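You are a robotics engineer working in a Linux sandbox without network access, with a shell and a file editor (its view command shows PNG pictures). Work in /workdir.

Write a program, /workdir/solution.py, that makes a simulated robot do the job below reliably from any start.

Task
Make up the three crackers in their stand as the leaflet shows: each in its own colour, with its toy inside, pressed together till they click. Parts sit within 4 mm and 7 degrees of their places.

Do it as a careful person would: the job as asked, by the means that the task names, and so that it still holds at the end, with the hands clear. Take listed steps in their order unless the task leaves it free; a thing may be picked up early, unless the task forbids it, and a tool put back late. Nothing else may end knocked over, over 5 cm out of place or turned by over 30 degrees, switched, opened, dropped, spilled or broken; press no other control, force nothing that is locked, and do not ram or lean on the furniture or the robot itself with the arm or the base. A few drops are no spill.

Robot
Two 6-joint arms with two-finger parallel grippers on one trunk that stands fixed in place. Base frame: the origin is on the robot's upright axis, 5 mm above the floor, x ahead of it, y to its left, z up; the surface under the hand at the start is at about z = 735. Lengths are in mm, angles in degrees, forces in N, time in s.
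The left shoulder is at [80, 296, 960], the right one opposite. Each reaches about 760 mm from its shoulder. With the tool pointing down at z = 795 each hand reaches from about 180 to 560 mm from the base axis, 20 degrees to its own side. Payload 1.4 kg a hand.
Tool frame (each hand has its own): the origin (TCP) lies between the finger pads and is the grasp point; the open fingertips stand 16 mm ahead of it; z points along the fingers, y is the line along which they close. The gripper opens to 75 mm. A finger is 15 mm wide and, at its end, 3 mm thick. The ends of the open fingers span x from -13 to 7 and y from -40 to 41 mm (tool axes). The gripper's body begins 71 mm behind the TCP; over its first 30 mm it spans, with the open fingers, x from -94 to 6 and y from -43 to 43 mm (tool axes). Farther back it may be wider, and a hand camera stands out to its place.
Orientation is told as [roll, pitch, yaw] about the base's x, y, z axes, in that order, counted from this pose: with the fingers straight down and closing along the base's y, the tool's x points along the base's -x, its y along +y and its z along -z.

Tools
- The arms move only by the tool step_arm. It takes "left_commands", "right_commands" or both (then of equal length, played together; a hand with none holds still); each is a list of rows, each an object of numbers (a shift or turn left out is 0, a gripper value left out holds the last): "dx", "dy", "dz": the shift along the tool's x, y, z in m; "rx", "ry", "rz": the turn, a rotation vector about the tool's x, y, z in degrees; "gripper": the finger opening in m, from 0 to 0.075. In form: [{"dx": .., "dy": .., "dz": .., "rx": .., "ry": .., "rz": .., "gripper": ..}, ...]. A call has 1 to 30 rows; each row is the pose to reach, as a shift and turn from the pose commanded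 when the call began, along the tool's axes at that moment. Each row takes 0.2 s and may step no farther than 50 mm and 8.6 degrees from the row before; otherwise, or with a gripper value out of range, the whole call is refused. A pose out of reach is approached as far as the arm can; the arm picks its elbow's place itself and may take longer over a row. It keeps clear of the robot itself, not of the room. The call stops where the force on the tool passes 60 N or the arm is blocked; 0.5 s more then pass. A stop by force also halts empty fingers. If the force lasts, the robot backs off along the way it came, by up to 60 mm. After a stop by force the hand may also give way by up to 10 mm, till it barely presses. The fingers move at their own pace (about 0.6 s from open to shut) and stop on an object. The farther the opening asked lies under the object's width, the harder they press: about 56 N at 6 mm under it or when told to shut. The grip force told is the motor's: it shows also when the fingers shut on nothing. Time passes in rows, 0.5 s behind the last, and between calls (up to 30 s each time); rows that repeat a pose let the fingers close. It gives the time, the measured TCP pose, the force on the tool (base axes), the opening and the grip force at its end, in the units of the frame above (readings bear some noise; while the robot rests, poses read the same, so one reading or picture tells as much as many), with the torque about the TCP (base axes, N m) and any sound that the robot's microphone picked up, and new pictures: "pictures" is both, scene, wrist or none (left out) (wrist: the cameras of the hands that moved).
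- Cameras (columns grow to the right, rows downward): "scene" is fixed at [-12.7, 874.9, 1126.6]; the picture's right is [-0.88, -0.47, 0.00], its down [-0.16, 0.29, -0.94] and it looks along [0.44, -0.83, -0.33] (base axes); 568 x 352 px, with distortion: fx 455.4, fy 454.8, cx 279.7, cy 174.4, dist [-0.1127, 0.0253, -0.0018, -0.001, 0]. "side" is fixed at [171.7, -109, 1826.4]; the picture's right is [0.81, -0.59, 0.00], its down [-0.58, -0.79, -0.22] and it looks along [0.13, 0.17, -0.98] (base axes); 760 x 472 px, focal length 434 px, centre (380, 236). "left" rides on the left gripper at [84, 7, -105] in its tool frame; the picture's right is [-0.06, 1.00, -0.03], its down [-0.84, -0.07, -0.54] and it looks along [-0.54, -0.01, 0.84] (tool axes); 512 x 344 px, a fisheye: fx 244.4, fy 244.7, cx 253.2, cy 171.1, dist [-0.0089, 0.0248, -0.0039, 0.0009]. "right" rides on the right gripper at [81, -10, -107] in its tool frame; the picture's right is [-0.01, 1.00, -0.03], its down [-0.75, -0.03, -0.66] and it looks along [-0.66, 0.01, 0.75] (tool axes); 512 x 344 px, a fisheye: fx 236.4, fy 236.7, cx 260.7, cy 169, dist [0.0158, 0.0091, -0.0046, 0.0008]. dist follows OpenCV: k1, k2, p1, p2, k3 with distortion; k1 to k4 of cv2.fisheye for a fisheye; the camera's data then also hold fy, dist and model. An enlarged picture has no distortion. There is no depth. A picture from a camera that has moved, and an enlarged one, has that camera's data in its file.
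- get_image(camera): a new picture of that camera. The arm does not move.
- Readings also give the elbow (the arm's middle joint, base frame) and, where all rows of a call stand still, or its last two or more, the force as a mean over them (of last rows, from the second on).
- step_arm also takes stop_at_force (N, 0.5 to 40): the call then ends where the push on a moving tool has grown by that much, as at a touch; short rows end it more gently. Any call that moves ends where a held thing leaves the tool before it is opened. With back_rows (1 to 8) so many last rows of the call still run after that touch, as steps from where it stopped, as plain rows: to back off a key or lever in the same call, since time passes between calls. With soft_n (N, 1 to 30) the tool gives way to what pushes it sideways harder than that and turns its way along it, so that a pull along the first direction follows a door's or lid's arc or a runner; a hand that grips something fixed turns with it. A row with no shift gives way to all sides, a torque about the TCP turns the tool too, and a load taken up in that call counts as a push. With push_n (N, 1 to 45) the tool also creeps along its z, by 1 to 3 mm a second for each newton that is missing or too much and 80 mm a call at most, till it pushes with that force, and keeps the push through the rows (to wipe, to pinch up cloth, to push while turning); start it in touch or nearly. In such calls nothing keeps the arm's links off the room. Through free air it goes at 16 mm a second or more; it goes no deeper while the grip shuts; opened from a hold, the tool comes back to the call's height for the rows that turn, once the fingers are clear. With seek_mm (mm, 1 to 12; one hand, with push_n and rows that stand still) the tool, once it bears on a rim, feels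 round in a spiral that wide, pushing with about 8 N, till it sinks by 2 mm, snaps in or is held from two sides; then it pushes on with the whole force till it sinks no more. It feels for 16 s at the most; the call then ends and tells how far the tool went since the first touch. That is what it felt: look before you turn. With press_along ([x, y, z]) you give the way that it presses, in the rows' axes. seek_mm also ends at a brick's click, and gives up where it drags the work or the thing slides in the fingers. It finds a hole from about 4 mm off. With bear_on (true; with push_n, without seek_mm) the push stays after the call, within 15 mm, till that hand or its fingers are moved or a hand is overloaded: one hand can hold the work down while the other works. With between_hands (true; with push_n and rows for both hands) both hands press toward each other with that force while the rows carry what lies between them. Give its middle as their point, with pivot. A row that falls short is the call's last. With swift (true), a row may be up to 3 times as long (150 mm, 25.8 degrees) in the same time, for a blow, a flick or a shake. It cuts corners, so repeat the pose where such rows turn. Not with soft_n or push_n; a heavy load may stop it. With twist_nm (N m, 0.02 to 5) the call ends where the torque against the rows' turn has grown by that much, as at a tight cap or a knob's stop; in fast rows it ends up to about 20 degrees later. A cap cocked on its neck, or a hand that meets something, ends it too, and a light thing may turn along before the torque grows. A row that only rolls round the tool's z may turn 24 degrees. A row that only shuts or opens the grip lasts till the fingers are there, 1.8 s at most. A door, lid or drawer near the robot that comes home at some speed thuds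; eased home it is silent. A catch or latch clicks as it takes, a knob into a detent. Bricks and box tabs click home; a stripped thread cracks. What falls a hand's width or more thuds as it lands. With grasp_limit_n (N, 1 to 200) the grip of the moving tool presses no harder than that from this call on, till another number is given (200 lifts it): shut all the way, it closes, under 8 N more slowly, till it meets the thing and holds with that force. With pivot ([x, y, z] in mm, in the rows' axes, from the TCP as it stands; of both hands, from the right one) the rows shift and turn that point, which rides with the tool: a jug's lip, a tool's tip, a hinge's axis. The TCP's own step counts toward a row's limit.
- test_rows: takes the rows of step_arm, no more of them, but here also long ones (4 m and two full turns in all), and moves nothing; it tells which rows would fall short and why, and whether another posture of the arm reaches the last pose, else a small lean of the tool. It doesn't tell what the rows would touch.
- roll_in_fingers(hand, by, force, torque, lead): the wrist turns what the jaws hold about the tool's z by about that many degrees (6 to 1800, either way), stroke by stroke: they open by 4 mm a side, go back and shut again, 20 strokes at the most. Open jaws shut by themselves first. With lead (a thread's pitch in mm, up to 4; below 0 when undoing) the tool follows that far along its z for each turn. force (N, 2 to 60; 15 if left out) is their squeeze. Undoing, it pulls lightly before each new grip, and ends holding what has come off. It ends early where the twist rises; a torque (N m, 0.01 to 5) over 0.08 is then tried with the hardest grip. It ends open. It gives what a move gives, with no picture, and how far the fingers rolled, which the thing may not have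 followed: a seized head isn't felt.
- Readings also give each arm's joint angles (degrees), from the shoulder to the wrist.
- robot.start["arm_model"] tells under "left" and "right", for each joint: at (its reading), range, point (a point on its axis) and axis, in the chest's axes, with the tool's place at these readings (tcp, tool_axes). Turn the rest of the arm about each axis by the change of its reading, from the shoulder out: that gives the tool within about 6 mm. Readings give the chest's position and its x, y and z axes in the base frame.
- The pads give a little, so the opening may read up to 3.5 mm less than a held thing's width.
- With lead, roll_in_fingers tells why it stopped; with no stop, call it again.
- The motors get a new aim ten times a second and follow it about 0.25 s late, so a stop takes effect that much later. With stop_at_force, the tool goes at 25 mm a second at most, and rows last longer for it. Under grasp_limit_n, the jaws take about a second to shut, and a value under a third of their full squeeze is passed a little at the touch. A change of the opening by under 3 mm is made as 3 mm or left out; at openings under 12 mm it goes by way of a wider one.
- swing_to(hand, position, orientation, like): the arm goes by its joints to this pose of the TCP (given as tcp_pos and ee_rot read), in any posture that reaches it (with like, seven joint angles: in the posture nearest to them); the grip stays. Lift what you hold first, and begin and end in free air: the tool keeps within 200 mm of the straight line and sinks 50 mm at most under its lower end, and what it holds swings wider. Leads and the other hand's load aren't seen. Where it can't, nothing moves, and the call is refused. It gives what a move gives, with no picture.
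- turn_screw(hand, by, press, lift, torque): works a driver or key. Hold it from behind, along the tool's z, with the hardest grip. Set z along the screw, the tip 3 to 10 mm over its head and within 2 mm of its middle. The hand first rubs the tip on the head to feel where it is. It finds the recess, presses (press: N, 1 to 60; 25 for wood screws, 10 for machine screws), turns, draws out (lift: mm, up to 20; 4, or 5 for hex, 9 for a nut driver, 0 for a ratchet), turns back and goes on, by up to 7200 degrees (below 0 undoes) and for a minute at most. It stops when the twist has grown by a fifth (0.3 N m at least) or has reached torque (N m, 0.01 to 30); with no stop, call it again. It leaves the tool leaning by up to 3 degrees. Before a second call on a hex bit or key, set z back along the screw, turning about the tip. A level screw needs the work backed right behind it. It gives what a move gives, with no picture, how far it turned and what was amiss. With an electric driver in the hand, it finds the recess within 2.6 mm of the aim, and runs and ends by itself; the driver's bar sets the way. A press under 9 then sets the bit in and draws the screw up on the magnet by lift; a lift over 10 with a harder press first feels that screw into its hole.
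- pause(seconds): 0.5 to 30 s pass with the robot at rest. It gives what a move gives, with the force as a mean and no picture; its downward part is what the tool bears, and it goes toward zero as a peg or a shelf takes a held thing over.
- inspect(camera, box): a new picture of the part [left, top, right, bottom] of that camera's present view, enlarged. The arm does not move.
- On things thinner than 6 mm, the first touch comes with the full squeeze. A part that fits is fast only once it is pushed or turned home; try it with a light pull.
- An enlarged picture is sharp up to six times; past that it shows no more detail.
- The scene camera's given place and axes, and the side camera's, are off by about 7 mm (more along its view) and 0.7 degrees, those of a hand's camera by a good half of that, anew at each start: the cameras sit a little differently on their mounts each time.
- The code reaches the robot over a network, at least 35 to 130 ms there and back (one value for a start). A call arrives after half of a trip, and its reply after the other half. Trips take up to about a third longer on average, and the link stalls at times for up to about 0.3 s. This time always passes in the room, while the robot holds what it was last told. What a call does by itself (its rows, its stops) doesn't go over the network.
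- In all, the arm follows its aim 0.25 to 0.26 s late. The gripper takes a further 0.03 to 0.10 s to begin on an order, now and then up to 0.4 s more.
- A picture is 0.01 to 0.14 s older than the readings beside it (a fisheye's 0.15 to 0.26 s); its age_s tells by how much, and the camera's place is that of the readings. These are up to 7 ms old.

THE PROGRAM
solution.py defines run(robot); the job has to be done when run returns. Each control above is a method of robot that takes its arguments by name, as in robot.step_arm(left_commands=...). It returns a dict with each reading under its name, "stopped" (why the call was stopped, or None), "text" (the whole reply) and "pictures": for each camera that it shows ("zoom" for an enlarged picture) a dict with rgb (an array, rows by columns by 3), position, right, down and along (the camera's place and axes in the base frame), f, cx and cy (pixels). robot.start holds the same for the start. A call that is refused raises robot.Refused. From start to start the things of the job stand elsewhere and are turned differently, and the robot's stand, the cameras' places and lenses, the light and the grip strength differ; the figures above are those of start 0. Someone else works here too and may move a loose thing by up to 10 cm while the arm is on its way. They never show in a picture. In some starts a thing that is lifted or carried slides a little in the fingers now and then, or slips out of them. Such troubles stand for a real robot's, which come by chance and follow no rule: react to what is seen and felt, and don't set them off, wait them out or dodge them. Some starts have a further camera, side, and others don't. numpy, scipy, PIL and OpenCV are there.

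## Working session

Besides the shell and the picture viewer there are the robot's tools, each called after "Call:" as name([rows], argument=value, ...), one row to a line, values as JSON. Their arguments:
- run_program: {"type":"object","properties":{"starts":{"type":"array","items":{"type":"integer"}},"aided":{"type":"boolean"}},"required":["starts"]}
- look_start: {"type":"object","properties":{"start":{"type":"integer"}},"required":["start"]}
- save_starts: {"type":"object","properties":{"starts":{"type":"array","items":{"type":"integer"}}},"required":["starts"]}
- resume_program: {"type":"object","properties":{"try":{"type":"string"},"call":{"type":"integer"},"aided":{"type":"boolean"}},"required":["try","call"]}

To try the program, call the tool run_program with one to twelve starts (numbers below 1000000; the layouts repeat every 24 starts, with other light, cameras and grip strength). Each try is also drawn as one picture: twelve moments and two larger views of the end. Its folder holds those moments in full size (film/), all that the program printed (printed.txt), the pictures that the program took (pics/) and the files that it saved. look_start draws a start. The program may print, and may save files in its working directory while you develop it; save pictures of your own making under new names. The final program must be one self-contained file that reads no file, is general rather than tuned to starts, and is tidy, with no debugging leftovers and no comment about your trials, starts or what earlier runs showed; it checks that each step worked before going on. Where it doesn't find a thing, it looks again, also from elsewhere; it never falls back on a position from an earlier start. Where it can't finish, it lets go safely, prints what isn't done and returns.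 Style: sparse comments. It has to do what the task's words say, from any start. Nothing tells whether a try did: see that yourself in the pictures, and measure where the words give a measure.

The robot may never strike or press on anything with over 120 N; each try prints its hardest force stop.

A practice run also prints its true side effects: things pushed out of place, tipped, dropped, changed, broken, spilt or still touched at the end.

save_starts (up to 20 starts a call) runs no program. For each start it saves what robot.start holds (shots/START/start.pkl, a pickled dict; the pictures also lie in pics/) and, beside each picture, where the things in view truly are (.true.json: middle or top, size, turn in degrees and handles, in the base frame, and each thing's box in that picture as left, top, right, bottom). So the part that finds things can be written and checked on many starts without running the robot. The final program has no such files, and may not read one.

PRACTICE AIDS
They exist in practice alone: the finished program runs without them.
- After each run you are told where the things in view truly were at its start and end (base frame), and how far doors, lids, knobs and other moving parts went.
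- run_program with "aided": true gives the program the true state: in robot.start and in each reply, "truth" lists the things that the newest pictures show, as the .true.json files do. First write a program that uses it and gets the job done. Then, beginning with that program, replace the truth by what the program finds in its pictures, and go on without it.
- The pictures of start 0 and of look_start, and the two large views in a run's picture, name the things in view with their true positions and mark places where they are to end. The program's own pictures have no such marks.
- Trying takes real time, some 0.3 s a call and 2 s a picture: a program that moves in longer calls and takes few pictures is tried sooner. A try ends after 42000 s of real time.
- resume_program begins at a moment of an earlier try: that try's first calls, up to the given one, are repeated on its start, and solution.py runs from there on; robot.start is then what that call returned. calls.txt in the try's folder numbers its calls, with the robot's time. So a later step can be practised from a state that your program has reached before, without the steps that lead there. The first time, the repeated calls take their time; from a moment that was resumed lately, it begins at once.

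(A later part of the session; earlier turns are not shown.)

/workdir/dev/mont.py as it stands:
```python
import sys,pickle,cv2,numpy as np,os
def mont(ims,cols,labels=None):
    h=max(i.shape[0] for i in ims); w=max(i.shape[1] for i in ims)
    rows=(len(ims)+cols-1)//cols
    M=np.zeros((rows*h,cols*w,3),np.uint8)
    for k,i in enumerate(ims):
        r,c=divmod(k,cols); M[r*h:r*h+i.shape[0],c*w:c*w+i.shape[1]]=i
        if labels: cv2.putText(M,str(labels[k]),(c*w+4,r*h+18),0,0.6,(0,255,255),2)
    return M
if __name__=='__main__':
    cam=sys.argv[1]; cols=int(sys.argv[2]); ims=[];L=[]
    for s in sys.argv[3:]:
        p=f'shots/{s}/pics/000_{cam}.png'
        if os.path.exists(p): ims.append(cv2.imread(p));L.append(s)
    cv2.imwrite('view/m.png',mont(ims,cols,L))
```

Call:
run_program(starts=[4], aided=true)

```text
start 4: the program ran to its end; ended at 2 s after 8 calls; force stops 0; side effects: none; picture: runs/003_start4/film.png
truly, at the start (base frame, mm): cracker stand middle [397.0, -14.0, 758.0], turned 32.0 degrees; red cracker foot middle [553.0, 147.0, 782.0], turned -71.0 degrees; wooden die middle [474.0, -134.0, 759.0], turned 171.0 degrees; green cracker foot middle [277.0, 127.0, 774.0], turned -136.0 degrees; little brass bell middle [426.0, -149.0, 762.0], turned -87.0 degrees; blue cracker foot middle [309.0, 274.0, 782.0], turned 136.0 degrees; toy toadstool middle [586.0, -213.0, 762.0], turned -69.0 degrees; red cracker tube middle [605.0, 357.0, 763.0], turned 148.0 degrees; red cracker crown middle [451.0, -225.0, 771.0], turned -114.0 degrees; green cracker tube middle [521.0, 239.0, 771.0], turned 70.0 degrees; green cracker crown middle [487.0, -389.0, 762.0], turned -83.0 degrees; blue cracker tube middle [345.0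, 332.0, 771.0], turned -99.0 degrees; blue cracker crown middle [561.0, -363.0, 762.0], turned -82.0 degrees; cracker board middle [451.0, 45.0, 743.0], turned -84.0 degrees; cracker leaflet middle [725.0, 111.0, 872.0], turned -84.0 degrees
truly, at the end (base frame, mm): cracker stand middle [397.0, -14.0, 758.0], turned 32.0 degrees; red cracker foot middle [553.0, 147.0, 782.0], turned -71.0 degrees; wooden die middle [474.0, -134.0, 759.0], turned 171.0 degrees; green cracker foot middle [277.0, 127.0, 774.0], turned -136.0 degrees; little brass bell middle [426.0, -149.0, 762.0], turned -87.0 degrees; blue cracker foot middle [309.0, 274.0, 782.0], turned 136.0 degrees; toy toadstool middle [586.0, -213.0, 762.0], turned -69.0 degrees; red cracker tube middle [605.0, 357.0, 763.0], turned 148.0 degrees; red cracker crown middle [451.0, -225.0, 771.0], turned -114.0 degrees; green cracker tube middle [521.0, 239.0, 771.0], turned 70.0 degrees; green cracker crown middle [487.0, -389.0, 762.0], turned -83.0 degrees; blue cracker tube middle [345.0, 332.0, 771.0], turned -99.0 degrees; blue cracker crown middle [561.0, -363.0, 762.0], turned -82.0 degrees; cracker board middle [451.0, 45.0, 743.0], turned -84.0 degrees; cracker leaflet middle [725.0, 111.0, 872.0], turned -84.0 degrees
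 147.0, 782.0], 'size': [47.0, 47.0, 69.0], 'yaw': -71.0, 'tilt': 0, 'foot_top_z': [748.0, 817.0]}, {'name': 'wooden die', 'centre': [474.0, -134.0, 759.0], 'size': [22.0, 22.0, 22.0], 'yaw': 171.0, 'tilt': 0, 'foot_top_z': [748.0, 770.0]}, {'name': 'green cracker foot', 'centre': [277.0, 127.0, 774.0], 'size': [47.0, 47.0, 69.0], 'yaw': -136.0, 'tilt': 0, 'foot_top_z': [739.0, 808.0]}, {'name': 'little brass bell', 'centre': [426.0, -149.0, 762.0], 'size': [26.0, 26.0, 29.0], 'yaw': -87.0, 'tilt': 0, 'foot_top_z': [748.0, 777.0]}, {'name': 'blue cracker foot', 'centre': [309.0, 274.0, 782.0], 'size': [47.0, 47.0, 69.0], 'yaw': 136.0, 'tilt': 0, 'foot_top_z': [748.0, 817.0]}, {'name': 'toy toadstool', 'centre': [586.0, -213.0, 762.0], 'size': [26.0, 26.0, 28.0], 'yaw': -69.0, 'tilt': 0, 'foot_top_z': [748.0, 776.0]}, {'name': 'red cracker tube', 'centre': [605.0, 357.0, 763.0], 'size': [47.0, 46.0, 89.0], 'yaw': 148.0, 'tilt': 90, 'foot_top_z': [732.0, 793.0]}, {'name': 'red cracker crown', 'centre': [451.0, -225.0, 771.0], 'size': [47.0, 47.0, 69.0], 'yaw': -114.0, 'tilt': 90, 'foot_top_z': [739.0, 803.0]}, {'name': 'green cracker tube', 'centre': [521.0, 239.0, 771.0], 'size': [47.0, 46.0, 89.0], 'yaw': 70.0, 'tilt': 90, 'foot_top_z': [748.0, 794.0]}, {'name': 'green cracker crown', 'centre': [487.0, -389.0, 762.0], 'size': [47.0, 47.0, 69.0], 'yaw': -83.0, 'tilt': 90, 'foot_top_z': [730.0, 795.0]}, {'name': 'blue cracker tube', 'centre': [345.0, 332.0, 771.0], 'size': [47.0, 46.0, 89.0], 'yaw': -99.0, 'tilt': 90, 'foot_top_z': [748.0, 794.0]}, {'name': 'blue cracker crown', 'centre': [561.0, -363.0, 762.0], 'size': [47.0, 47.0, 69.0], 'yaw': -82.0, 'tilt': 90, 'foot_top_z': [730.0, 794.0]}, {'name': 'cracker board', 'centre': [451.0, 45.0, 743.0], 'size': [714.0, 269.0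, 9.0], 'yaw': -84.0, 'tilt': 0, 'foot_top_z': [739.0, 748.0]}, {'name': 'cracker leaflet', 'centre': [725.0, 111.0, 872.0], 'size': [420.0, 193.0, 265.0], 'yaw': -84.0, 'tilt': 0, 'foot_top_z': [739.0, 1004.0]}]
['Refused', '__class__', '__copy__', '__deepcopy__', '__delattr__', '__dict__', '__dir__', '__doc__', '__eq__', '__firstlineno__', '__format__', '__ge__', '__getattr__', '__getattribute__', '__getstate__', '__gt__', '__hash__', '__init__', '__init_subclass__', '__le__', '__lt__', '__module__', '__ne__', '__new__', '__reduce__', '__reduce_ex__', '__repr__', '__setattr__', '__sizeof__', '__static_attributes__', '__str__', '__subclasshook__', '__weakref__', '_answer', '_n', 'start']
```

```bash
cd /workdir/runs/003_start4; ls . pics film; head -c 2500 printed.txt; cat calls.txt
```

```text
.:
calls.txt
film
film.png
leaf.png
leaf1.png
leaf2.png
leaf3.png
leaf4.png
leaf5.png
parts1.png
parts2.png
pics
printed.txt
solution.py

film:
00_0s.png
01_0s.png
02_0s.png
03_0s.png
04_0s.png
05_0s.png
06_2s.png
07_2s.png
08_2s.png
09_2s.png
10_2s.png
11_2s.png

pics:
000_left.json
000_left.png
000_right.json
000_right.png
000_scene.json
000_scene.png
000_side.json
000_side.png
001_zoom.json
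001_zoom.png
002_zoom.json
002_zoom.png
003_zoom.json
003_zoom.png
004_zoom.json
004_zoom.png
005_zoom.json
005_zoom.png
006_zoom.json
006_zoom.png
007_zoom.json
007_zoom.png
008_zoom.json
008_zoom.png
leaf (472, 760, 3) {'position': array([ 191.9,   76.7, 1834.9]), 'right': array([-0.0346, -0.9994,  0.    ]), 'down': array([-0.977 ,  0.0338, -0.2104]), 'along': array([ 0.2103, -0.0073, -0.9776]), 'f': 1337.1, 'cx': 468.5, 'cy': 652.0, 'age_s': 0.022} None
2.95 times; it has an f, cx and cy of its own
leaf1 (472, 760, 3) {'position': array([ 191.9,   76.7, 1834.9]), 'right': array([-0.0346, -0.9994,  0.    ]), 'down': array([-0.977 ,  0.0338, -0.2104]), 'along': array([ 0.2103, -0.0073, -0.9776]), 'f': 3444.7, 'cx': 950.0, 'cy': 1383.6, 'age_s': 0.038} None
7.60 times; it has an f, cx and cy of its own
leaf2 (472, 760, 3) {'position': array([ 191.9,   76.7, 1834.9]), 'right': array([-0.0346, -0.9994,  0.    ]), 'down': array([-0.977 ,  0.0338, -0.2104]), 'along': array([ 0.2103, -0.0073, -0.9776]), 'f': 3280.6, 'cx': 217.1, 'cy': 1419.4, 'age_s': 0.032} None
7.24 times; it has an f, cx and cy of its own
leaf3 (472, 760, 3) {'position': array([ 191.9,   76.7, 1834.9]), 'right': array([-0.0346, -0.9994,  0.    ]), 'down': array([-0.977 ,  0.0338, -0.2104]), 'along': array([ 0.2103, -0.0073, -0.9776]), 'f': 2995.4, 'cx': 727.0, 'cy': 920.0, 'age_s': 0.038} None
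6.61 times; it has an f, cx and cy of its own
leaf4 (351, 568, 3) {'position': array([  85.2, -862.3, 1197.9]), 'right': array([ 0.9353, -0.3537,  0.    ]), 'down': array([-0.1338, -0.3539, -0.9257]), 'along': array([ 0.3274,  0.8658, -0.3783]), 'f': 990.8, 'cx': 37.9, 'cy': 273.1, 'age_s': 0.045} None
2.24 times; it has an f, cx and cy of its own
leaf5 (351, 568, 3) {'position': array([  85.2, -862.3, 1197.9]), 'right': array([ 0.9353, -0.3537,  0.    ]), 'down': array([-0.1338, -0.3539, -0.9257]), 'along': array([ 0.3274,  0.8658, -0.3783]), 'f': 2554.5, 'cx': -464.5, 'cy': 556.8, 'age_s': 0.038} None
5.78 times; it has an f, cx and cy of its own
parts1 (351, 568, 3) {'position': array([  85.2, -862.3, 1197.9]), 'right': array([ 0.9353, -0.3537,  0.    ]), 'down': array([-0.1338, -0.3539, -0.9257]), 'along': array([ 0.3274,  0.8658, -0.3783]), 'f': 1719.0, 'cx': 366.9, 'cy': 216.6, 'age_s': 0.021} None
3.89 times; it has an f, cx and cy of its own
parts2 (351, 568, 3) {'position': array([  85.2, -862.3, 1197.9]), 'right': array([ 0.9353, -0.3537,  0.    ]), 'down': array([-0.1338, -0.3539, -0.9257]), 'along': array([ 0.3274,  0.8658, -0.3783]), 'f': 1780.8, 'cx': -35.7, 'cy': -65.5, 'age_s': 0.034} None
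4.03 times; it has an f, cx and cy of its own
[{'name': 'cracker stand', 'centre': [397.0, -14.01 0.1 s inspect
2 0.3 s inspect
3 0.6 s inspect
4 0.8 s inspect
5 1.1 s inspect
6 1.2 s inspect
7 1.4 s inspect
8 1.6 s inspect
```

```bash
cd /workdir; cat > dev/m.py <<'E'
import sys,cv2
sys.path.insert(0,'/workdir/dev')
from mont import mont
import os
cols=int(sys.argv[1]); sc=float(sys.argv[2]); fs=sys.argv[3:]
ims=[cv2.imread(f) for f in fs]
if sc!=1: ims=[cv2.resize(i,None,fx=sc,fy=sc,interpolation=cv2.INTER_AREA if sc<1 else cv2.INTER_CUBIC) for i in ims]
cv2.imwrite('/workdir/view/m.png',mont(ims,cols,[os.path.basename(f)[:-4] for f in fs]))
E
cd runs/003_start4; python3 ../../dev/m.py 2 1 leaf.png leaf1.png leaf2.png leaf3.png parts1.png parts2.png
```

```text
(no output)
```

View /workdir/view/m.png

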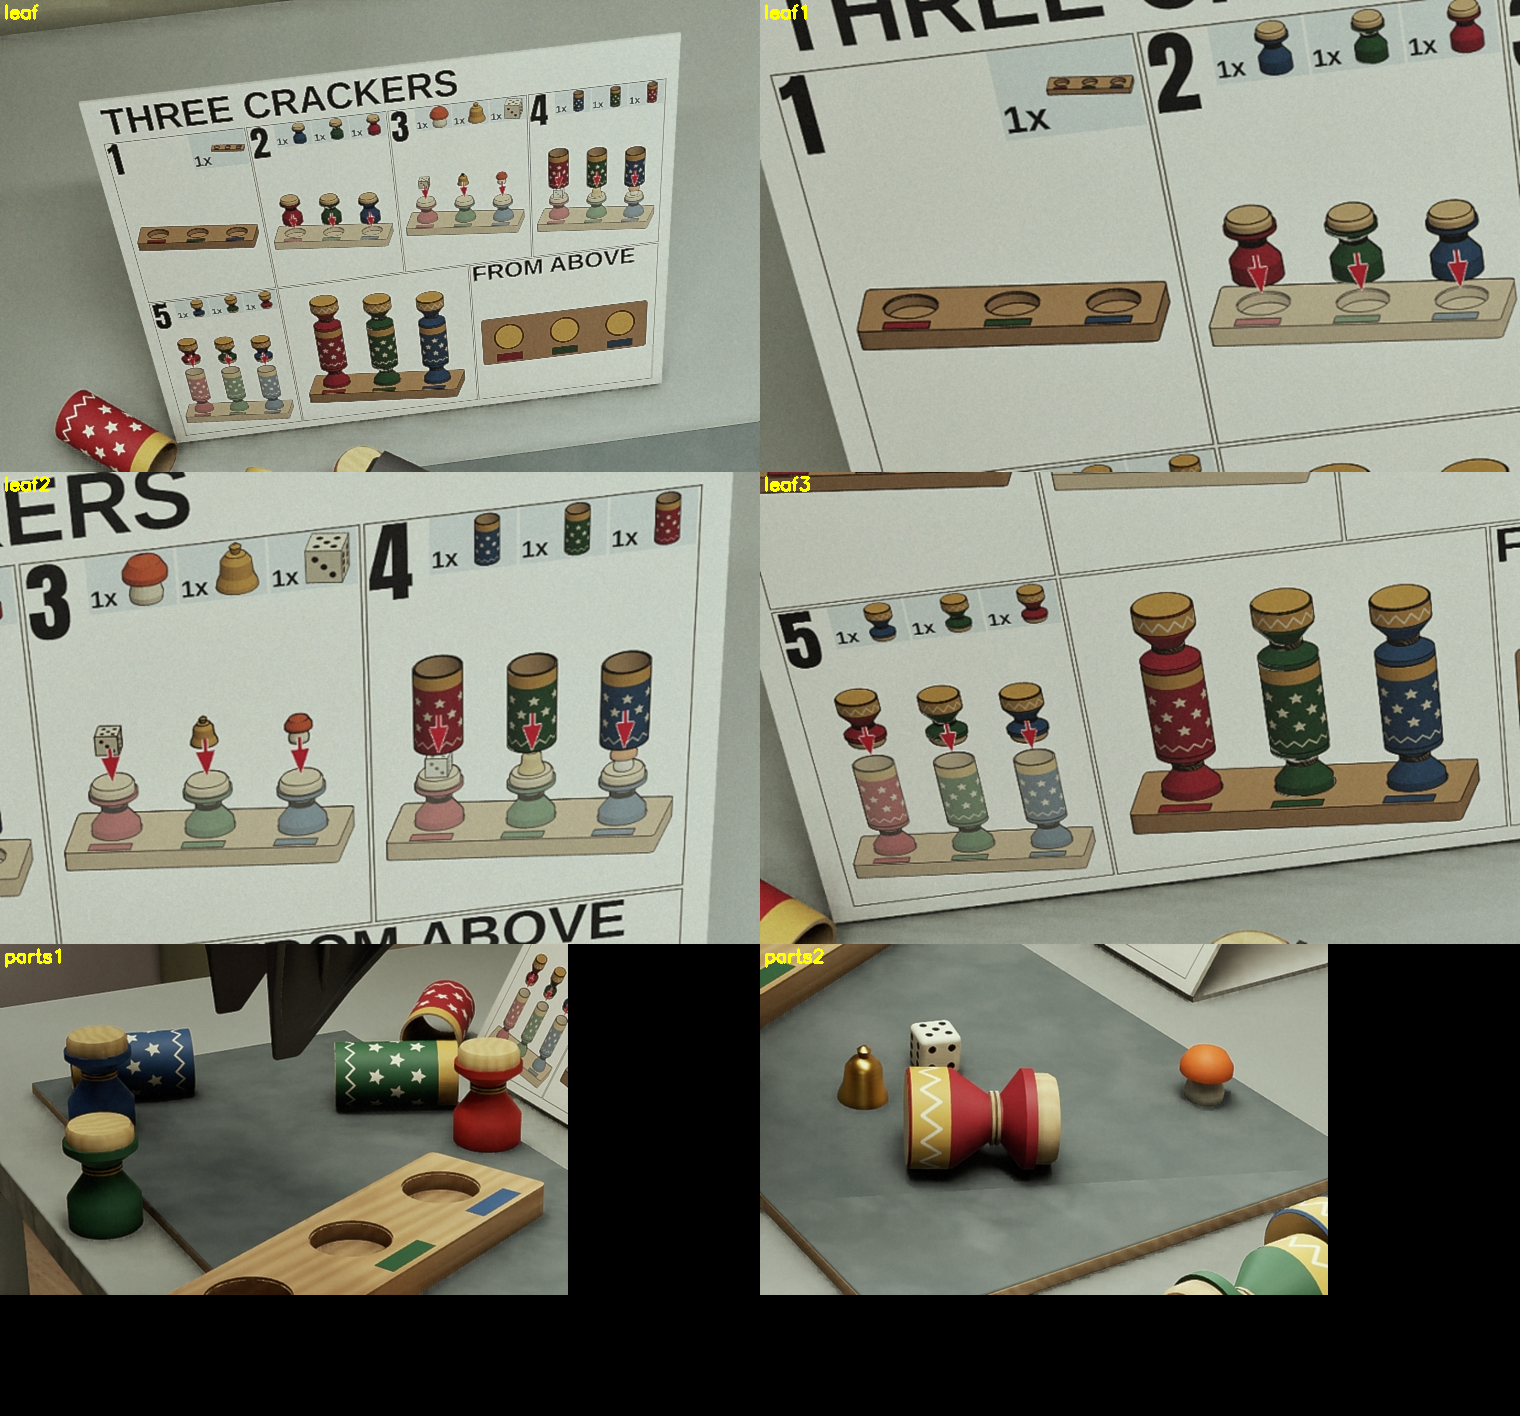

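```bash
cd /workdir; cat > dev/tr.py <<'E'
import json,glob,pickle,os
def truth(s):
    T={}
    for f in glob.glob(f'/workdir/shots/{s}/pics/*.true.json'):
        for t in json.load(open(f))['things']: T[t['name']]=t
    return T
def start(s): return pickle.load(open(f'/workdir/shots/{s}/start.pkl','rb'))
def starts(): return sorted(int(x) for x in os.listdir('/workdir/shots') if os.path.exists(f'/workdir/shots/{x}/start.pkl'))
E
cd dev; python3 - <<'E'
from tr import *
import collections
names=collections.Counter()
for s in starts():
    T=truth(s); names.update(T.keys())
    g=lambda n:T.get(n)
    st=g('cracker stand');b=g('cracker board');l=g('cracker leaflet')
    f=lambda t:'%d,%d,%d/%d'%(*t['centre'],t['yaw']) if t else '-'
    print(s,'st',f(st),st['size'][0],st['tilt'],'bd',f(b),b['size'][:2],'lf',f(l),'tilts',[[ (g(f'{c} cracker {p}') or {}).get('tilt') for c in('red','green','blue')] for p in('foot','tube','crown')],[(g(n) or {}).get('tilt') for n in('wooden die','little brass bell','toy toadstool')])
print(names)
E
```

```text
0 st 549,174,755/-116 279.0 0 bd 463,85,740/-90 [707.0, 270.0] lf - tilts [[0, 0, 15], [90, 98, 101], [90, 90, 90]] [0, 0, 0]
1 st 474,64,761/-118 247.0 0 bd 465,37,747/-96 [710.0, 276.0] lf - tilts [[0, 0, 0], [90, 90, 90], [90, 90, 90]] [0, 0, 0]
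2 st 409,-60,761/172 252.0 0 bd 395,4,747/-85 [748.0, 275.0] lf - tilts [[0, 0, 0], [90, 90, 90], [101, 90, 90]] [0, 0, 0]
3 st 364,-49,753/-168 280.0 0 bd 349,-7,738/-95 [735.0, 271.0] lf 676,1,867/-95 tilts [[0, 0, 0], [90, 90, 90], [90, 99, 91]] [0, 0, 0]
4 st 397,-14,758/32 273.0 0 bd 451,45,743/-84 [714.0, 269.0] lf 725,111,872/-84 tilts [[0, 0, 0], [90, 90, 90], [90, 90, 90]] [0, 0, 0]
5 st 509,-69,766/-87 254.0 0 bd 469,-89,752/-98 [713.0, 274.0] lf - tilts [[0, 0, 0], [100, 90, 90], [90, 90, 90]] [0, 0, 0]
6 st 483,15,759/-118 271.0 0 bd 393,54,744/-92 [722.0, 288.0] lf - tilts [[0, 0, 0], [90, 97, 90], [90, 90, 90]] [0, 0, 0]
7 st 452,134,756/-103 248.0 0 bd 401,152,742/-83 [729.0, 269.0] lf - tilts [[0, 0, 0], [90, 90, 90], [90, 90, 90]] [0, 0, 0]
8 st 438,139,750/79 268.0 0 bd 422,117,736/-84 [756.0, 273.0] lf - tilts [[50, 0, 0], [90, 90, 90], [90, 90, 90]] [0, 0, 0]
9 st 441,65,761/-81 279.0 0 bd 417,59,746/-79 [716.0, 275.0] lf 726,75,874/-85 tilts [[0, 0, 0], [90, 90, 90], [90, 90, 81]] [0, 0, 76]
10 st 399,-66,763/-88 280.0 0 bd 364,-44,748/-102 [719.0, 278.0] lf 696,-90,876/-107 tilts [[0, 0, 0], [90, 90, 90], [90, 90, 90]] [0, 0, 0]
11 st 429,-110,766/-49 261.0 0 bd 396,-125,752/-103 [706.0, 269.0] lf - tilts [[0, 0, 0], [90, 90, 90], [90, 100, 85]] [0, 0, 0]
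13 st 375,11,759/13 276.0 0 bd 381,-8,744/-97 [709.0, 272.0] lf - tilts [[0, 0, 0], [90, 96, 84], [77, 90, 90]] [0, 0, 0]
14 st 484,-140,757/-111 246.0 0 bd 473,-75,744/-100 [731.0, 284.0] lf - tilts [[0, 0, 0], [90, 90, 90], [76, 90, 90]] [0, 0, 0]
15 st 432,0,760/-83 250.0 0 bd 388,-21,746/-81 [723.0, 285.0] lf - tilts [[0, 0, 0], [90, 90, 90], [90, 90, 100]] [0, 0, 0]
16 st 337,-4,767/128 258.0 0 bd 347,39,752/-92 [730.0, 279.0] lf 696,75,880/-97 tilts [[0, 0, 0], [90, 90, 90], [90, 90, 90]] [0, 0, 0]
17 st 473,70,751/-96 243.0 0 bd 447,76,738/-92 [711.0, 272.0] lf - tilts [[0, 14, 0], [90, 90, 90], [90, 90, 90]] [0, 0, 0]
18 st 565,-52,752/-92 275.0 0 bd 518,-52,737/-89 [709.0, 281.0] lf - tilts [[0, 0, 0], [90, 90, 90], [90, 90, 90]] [0, 0, 0]
19 st 437,-70,769/-103 270.0 0 bd 363,-31,754/-101 [757.0, 285.0] lf 675,-131,882/-96 tilts [[0, 0, 0], [90, 90, 90], [90, 90, 90]] [0, 0, 0]
20 st 484,-52,753/-104 241.0 0 bd 443,-63,740/-93 [709.0, 277.0] lf - tilts [[0, 0, 0], [90, 90, 90], [101, 90, 90]] [0, 0, 0]
21 st 326,-97,763/90 250.0 0 bd 334,-87,749/-95 [735.0, 288.0] lf 640,-188,878/-94 tilts [[0, 0, 0], [90, 90, 90], [90, 90, 90]] [0, 0, 0]
22 st 409,-26,751/-77 258.0 0 bd 371,-41,737/-89 [758.0, 274.0] lf - tilts [[0, 0, 0], [90, 90, 90], [90, 90, 90]] [0, 0, 0]
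23 st 450,-50,764/94 249.0 0 bd 386,14,750/-95 [727.0, 269.0] lf 689,-49,878/-91 tilts [[0, 0, 0], [90, 90, 90], [90, 90, 90]] [0, 0, 76]
24 st 549,174,755/-116 279.0 0 bd 463,86,740/-90 [707.0, 270.0] lf - tilts [[0, 0, 15], [90, 98, 100], [90, 90, 90]] [0, 0, 0]
25 st 474,64,761/-118 247.0 0 bd 465,37,747/-96 [710.0, 276.0] lf - tilts [[0, 0, 0], [90, 90, 90], [90, 90, 90]] [0, 0, 0]
26 st 409,-60,761/172 252.0 0 bd 395,4,747/-85 [748.0, 275.0] lf 711,15,875/-84 tilts [[0, 0, 0], [90, 90, 90], [101, 90, 90]] [0, 0, 0]
27 st 364,-49,753/-168 280.0 0 bd 349,-7,738/-95 [735.0, 271.0] lf 676,1,867/-95 tilts [[0, 0, 0], [90, 90, 90], [90, 99, 91]] [0, 0, 0]
Counter({'cracker stand': 27, 'red cracker foot': 27, 'wooden die': 27, 'green cracker foot': 27, 'little brass bell': 27, 'blue cracker foot': 27, 'toy toadstool': 27, 'red cracker tube': 27, 'red cracker crown': 27, 'green cracker tube': 27, 'green cracker crown': 27, 'blue cracker tube': 27, 'blue cracker crown': 27, 'cracker board': 27, 'brass candle cup': 13, 'cracker leaflet': 10, 'beeswax candle': 2})
```

View /workdir/runs/003_start4/film.png

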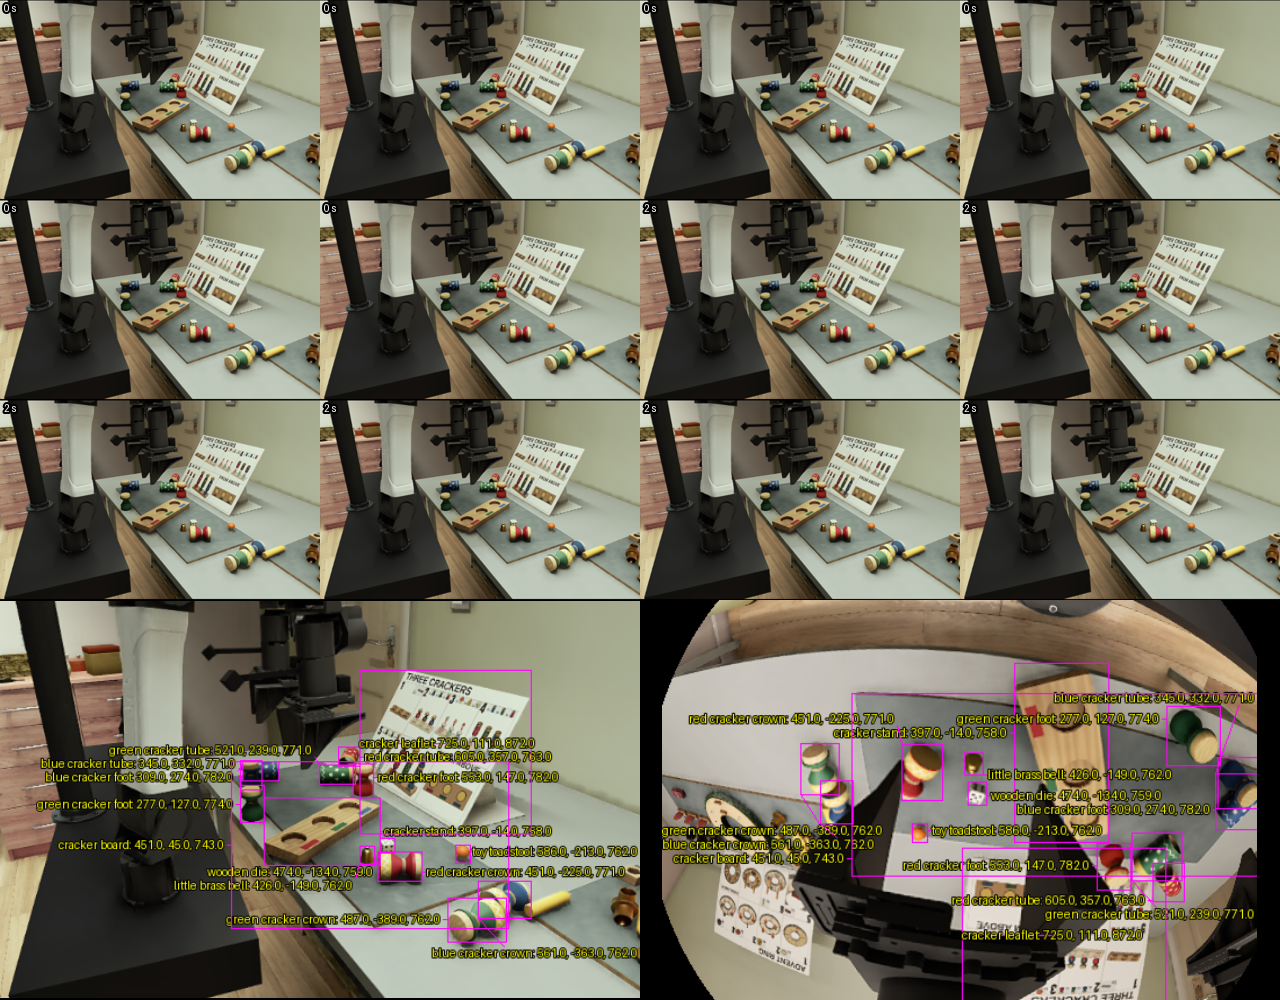

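```bash
cd /workdir/dev; python3 -c "import matplotlib" ; python3 - <<'E'
from tr import *
import numpy as np, cv2
from mont import mont
for a,b in((0,24),(1,25),(2,26),(3,27)):
    A,B=truth(a),truth(b)
    print([ (n[:12],int(np.linalg.norm(np.array(A[n]['centre'])-B[n]['centre'])),A[n]['yaw']-B[n]['yaw']) for n in A if n in B and (np.linalg.norm(np.array(A[n]['centre'])-B[n]['centre'])>2 or abs(A[n]['yaw']-B[n]['yaw'])>2)])
ims=[];L=[]
k=0.4
def P(x,y): return (int((560-y)*k),int((800-x)*k))
for s in starts():
    if s>23: continue
    T=truth(s); im=np.full((int(800*k),int(1120*k),3),235,np.uint8)
    for sy in(300,-300):
        cv2.circle(im,P(60,sy),5,(0,0,0),-1)
        for r in (300,500):cv2.circle(im,P(60,sy),int(r*k),(180,180,180),1)
    for n in sorted(T,key=lambda n:-T[n]['size'][0]):
        t=T[n];x,y,z=t['centre'];a=np.radians(t['yaw']);u=np.array([np.cos(a),np.sin(a)]);v=np.array([-u[1],u[0]])
        col=(0,0,200) if 'red' in n else (0,150,0) if 'green' in n else (200,0,0) if 'blue' in n else (0,140,255) if 'toad' in n else (0,200,200) if 'bell' in n else (0,0,0)
        sx,sy=t['size'][:2]
        if t['tilt']>60: sy=t['size'][2]
        if t['tilt']<60 and sx<60 and 'die' not in n: cv2.circle(im,P(x,y),int(sx/2*k),col,-1 if 'candle' not in n else 1)
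        else:
            pts=np.array([P(*(np.array([x,y])+i*u*sx/2+j*v*sy/2)) for i,j in((1,1),(1,-1),(-1,-1),(-1,1))])
            if 'tube' in n: cv2.fillPoly(im,[pts],col)
            else: cv2.polylines(im,[pts],True,col,2 if 'crown' in n or 'stand' in n else 1)
    cv2.rectangle(im,(0,0),(im.shape[1]-1,im.shape[0]-1),(0,0,0),1)
    ims.append(im);L.append(s)
M=mont(ims,4)
for i,s in enumerate(L): cv2.putText(M,str(s),((i%4)*ims[0].shape[1]+5,(i//4)*ims[0].shape[0]+20),0,0.7,(0,0,0),2)
cv2.imwrite('../view/m.png',M)
E
```

```text
[('red cracker ', 7, -1.0)]
[('blue cracker', 6, -185.0)]
[('red cracker ', 0, 4.0), ('green cracke', 7, -1.0)]
[('green cracke', 3, 0.0)]Traceback (most recent call last):
  File "<string>", line 1, in <module>
    import matplotlib
ModuleNotFoundError: No module named 'matplotlib'
```

View /workdir/view/m.png

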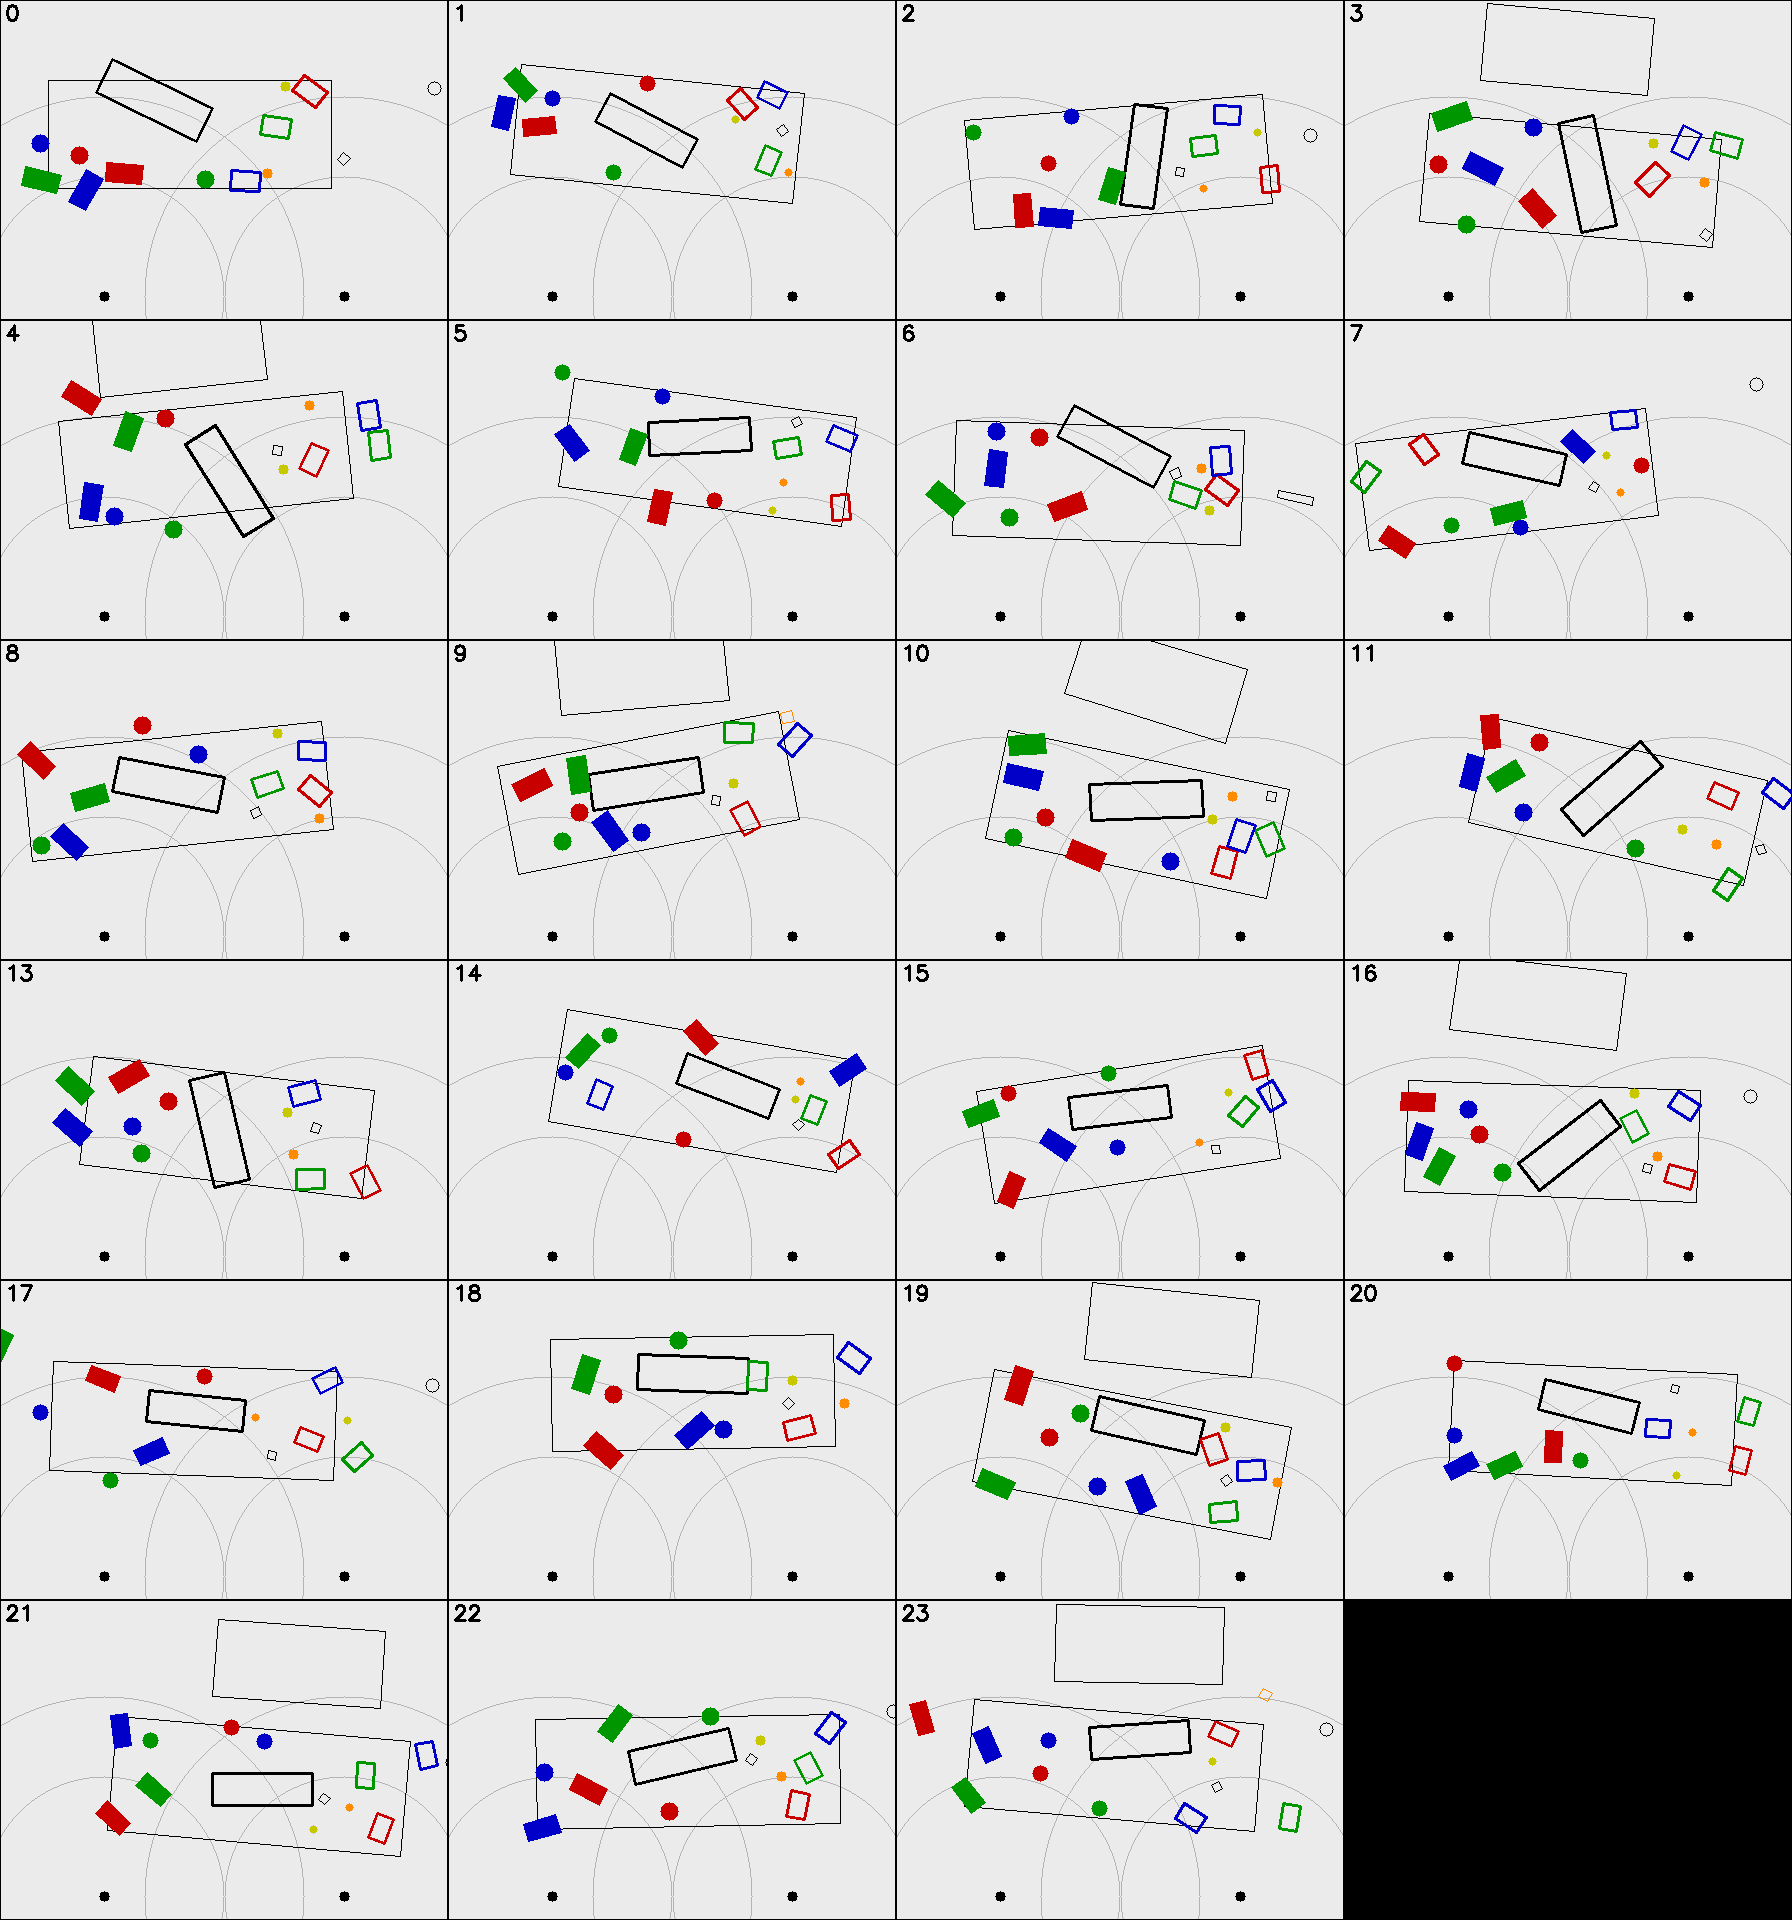

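```bash
cd /workdir/dev; pip list 2>/dev/null | head -40; which gcc g++ cc; cat > kin.py <<'E'
import numpy as np
from scipy.spatial.transform import Rotation as Rot
DOWN=np.diag([-1.,1,-1])
def rot_of(e): return Rot.from_euler('xyz',e,degrees=True).as_matrix()@DOWN
def eul_of(R): return Rot.from_matrix(R@DOWN).as_euler('xyz',degrees=True)
def rv(v): return Rot.from_rotvec(v).as_matrix()
def poe(m,q):
    R=np.eye(3);t=np.zeros(3);pts=[];axs=[]
    for i in range(7):
        a=np.array(m['axis'][i]);p=np.array(m['point'][i])
        pts.append(R@p+t);axs.append(R@a)
        if i==2: continue
        Ri=rv(a/np.linalg.norm(a)*np.radians(q[i]-m['at'][i]))
        t=t+R@(p-Ri@p);R=R@Ri
    return R@np.array(m['tool_axes']).T,R@np.array(m['tcp'])+t,np.array(pts),np.array(axs)
E
python3 - <<'E'
from tr import *
from kin import *
np.set_printoptions(precision=3,suppress=True,linewidth=150)
for h in('left','right'):
    A=[]
    for s in starts():
        d=start(s);m=d['arm_model'][h]
        R,p,pts,axs=poe(m,[0,0,0,90,90,90,0]);A.append(np.vstack([R,p,pts,axs]))
        assert np.abs(rot_of(d[h+'_ee_rot'])-np.array(m['tool_axes']).T).max()<0.003
    A=np.array(A);print(h);print(np.hstack([A.mean(0),A.std(0)]))
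print([start(s)['chest position'] for s in starts()][:8])
for s in starts()[:14]:
    d=start(s)
    for h in ('left','right'):
        c=d['pictures'][h];R=rot_of(d[h+'_ee_rot']);print(s,h,R.T@(c['position']-d[h+'_tcp_pos']),R.T@c['along'],R.T@c['right'],c['f'],c['rgb'].shape,c.get('model'))
E
python3 - <<'E'
import cv2,sys
sys.path.insert(0,'/workdir/dev')
from mont import mont
ims=[];L=[]
for s in (1,2,3,5,6,7,8,9):
    for h in('right','left'): ims.append(cv2.imread(f'/workdir/shots/{s}/pics/000_{h}.png'));L.append(f'{s}{h}')
cv2.imwrite('/workdir/view/m.png',mont(ims,4,L))
E
```

```text
left
[[ -1.      0.     -0.      0.      0.      0.   ]
 [  0.      1.     -0.      0.      0.      0.   ]
 [  0.      0.     -1.      0.      0.      0.   ]
 [280.996 299.991  83.703   0.038   0.04    0.03 ]
 [ 60.    300.    -40.9     0.      0.      0.   ]
 [ 79.994 299.973  -0.      0.034   0.031   0.   ]
 [ 79.994 299.973  -0.      0.034   0.031   0.   ]
 [ 79.997 299.973 264.003   0.029   0.029   0.021]
 [325.003 299.968 324.005   0.033   0.029   0.033]
 [364.499 299.996 249.992   0.033   0.034   0.03 ]
 [324.998 300.006 214.702   0.034   0.03    0.034]
 [  0.      0.     -1.      0.      0.      0.   ]
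 [  0.      1.      0.      0.      0.      0.   ]
 [  0.      0.      0.      0.      0.      0.   ]
 [  0.      1.      0.      0.      0.      0.   ]
 [  0.      1.      0.      0.      0.      0.   ]
 [  1.     -0.     -0.      0.      0.      0.   ]
 [  0.      0.      1.      0.      0.      0.   ]]
right
[[  -1.      -0.      -0.       0.       0.       0.   ]
 [   0.       1.      -0.       0.       0.       0.   ]
 [  -0.      -0.      -1.       0.       0.       0.   ]
 [ 281.008 -299.998   83.69     0.037    0.032    0.028]
 [  60.    -300.     -40.9      0.       0.       0.   ]
 [  80.007 -299.975   -0.       0.03     0.026    0.   ]
 [  80.007 -299.975   -0.       0.03     0.026    0.   ]
 [  80.009 -299.978  263.995    0.027    0.024    0.023]
 [ 325.003 -299.972  323.99     0.032    0.034    0.027]
 [ 364.502 -299.998  249.983    0.029    0.034    0.033]
 [ 325.004 -300.     214.686    0.035    0.029    0.027]
 [   0.       0.       1.       0.       0.       0.   ]
 [  -0.       1.       0.       0.       0.       0.   ]
 [   0.       0.       0.       0.       0.       0.   ]
 [  -0.       1.       0.       0.       0.       0.   ]
 [  -0.       1.      -0.       0.       0.       0.   ]
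 [  -1.      -0.       0.       0.       0.       0.   ]
 [  -0.      -0.      -1.       0.       0.       0.   ]]
[[0.1, 0.1, 960.0], [-0.0, 0.1, 960.0], [-0.1, -0.1, 960.0], [-0.1, 0.1, 959.9], [-0.0, 0.0, 960.1], [0.2, 0.0, 960.0], [-0.1, -0.0, 960.0], [0.0, -0.2, 960.0]]
0 left [  83.072    7.709 -106.739] [-0.543 -0.013  0.84 ] [-0.062  0.998 -0.024] 244.4 (344, 512, 3) fisheye
0 right [  81.671   -9.492 -105.606] [-0.659  0.009  0.752] [-0.013  1.    -0.023] 236.4 (344, 512, 3) fisheye
1 left [  84.239   14.115 -107.474] [-0.633 -0.032  0.774] [-0.009  0.999  0.035] 228.0 (344, 512, 3) fisheye
1 right [  81.455   -8.956 -107.917] [-0.588  0.011  0.809] [ 0.006  1.    -0.01 ] 232.6 (344, 512, 3) fisheye
2 left [  77.65     9.208 -107.038] [-0.628 -0.073  0.775] [-0.166  0.985 -0.041] 233.4 (344, 512, 3) fisheye
2 right [  84.718   -9.717 -105.27 ] [-0.63   0.045  0.775] [0.141 0.988 0.057] 253.1 (344, 512, 3) fisheye
3 left [  80.482   10.827 -105.727] [-0.609 -0.127  0.783] [-0.105  0.991  0.079] 252.5 (344, 512, 3) fisheye
3 right [  80.223   -3.434 -106.074] [-0.588  0.104  0.802] [ 0.059  0.994 -0.086] 236.6 (344, 512, 3) fisheye
4 left [  79.701    9.092 -106.868] [-0.572 -0.119  0.812] [-0.05   0.993  0.11 ] 222.4 (344, 512, 3) fisheye
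4 right [  85.813  -11.965 -107.158] [-0.647  0.054  0.761] [0.155 0.986 0.061] 248.3 (344, 512, 3) fisheye
5 left [  80.165    8.753 -105.518] [-0.654 -0.058  0.755] [-0.145  0.988 -0.05 ] 233.5 (344, 512, 3) fisheye
5 right [  84.914  -10.667 -106.946] [-0.596  0.087  0.798] [0.149 0.989 0.004] 247.3 (344, 512, 3) fisheye
6 left [  79.54    11.875 -105.539] [-0.593  0.     0.805] [-0.003  1.    -0.002] 235.9 (344, 512, 3) fisheye
6 right [  80.477  -13.022 -100.132] [-0.599  0.049  0.799] [ 0.019  0.999 -0.047] 253.4 (344, 512, 3) fisheye
7 left [  81.04    11.126 -108.527] [-0.673 -0.013  0.74 ] [-0.06   0.998 -0.037] 241.8 (344, 512, 3) fisheye
7 right [  89.488   -5.026 -108.34 ] [-0.651  0.039  0.758] [0.07  0.997 0.009] 246.0 (344, 512, 3) fisheye
8 left [  80.948    9.005 -105.732] [-0.659 -0.052  0.751] [-0.125  0.991 -0.041] 226.3 (344, 512, 3) fisheye
8 right [  85.742  -11.947 -103.701] [-0.555 -0.001  0.832] [0.007 1.    0.005] 239.2 (344, 512, 3) fisheye
9 left [  86.537    5.439 -107.074] [-0.579 -0.06   0.813] [-0.093  0.996  0.007] 215.9 (344, 512, 3) fisheye
9 right [  81.966   -6.403 -103.664] [-0.626  0.082  0.775] [0.143 0.99  0.011] 259.3 (344, 512, 3) fisheye
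10 left [  81.456    8.167 -105.903] [-0.554  0.003  0.832] [-0.031  0.999 -0.024] 232.4 (344, 512, 3) fisheye
10 right [  79.047   -4.667 -105.283] [-0.653  0.113  0.749] [ 0.1    0.993 -0.062] 250.5 (344, 512, 3) fisheye
11 left [  82.924    8.703 -108.937] [-0.595 -0.073  0.8  ] [-0.139  0.99  -0.014] 242.9 (344, 512, 3) fisheye
11 right [  84.282   -4.317 -105.271] [-0.652  0.073  0.754] [ 0.1    0.995 -0.01 ] 234.2 (344, 512, 3) fisheye
13 left [  76.064    3.899 -105.087] [-0.552 -0.041  0.833] [-0.093  0.996 -0.012] 246.4 (344, 512, 3) fisheye
13 right [  84.659   -9.836 -107.659] [-0.626  0.009  0.78 ] [0.146 0.984 0.105] 237.9 (344, 512, 3) fisheye
14 left [  80.616    3.211 -107.047] [-0.548 -0.094  0.831] [-0.059  0.995  0.073] 230.0 (344, 512, 3) fisheye
14 right [  77.565  -11.279 -104.902] [-0.636  0.097  0.765] [ 0.075  0.995 -0.064] 245.3 (344, 512, 3) fisheyewhich: no gcc in (/usr/local/sbin:/usr/local/bin:/usr/sbin:/usr/bin:/sbin:/bin)
which: no g++ in (/usr/local/sbin:/usr/local/bin:/usr/sbin:/usr/bin:/sbin:/bin)
which: no cc in (/usr/local/sbin:/usr/local/bin:/usr/sbin:/usr/bin:/sbin:/bin)
```

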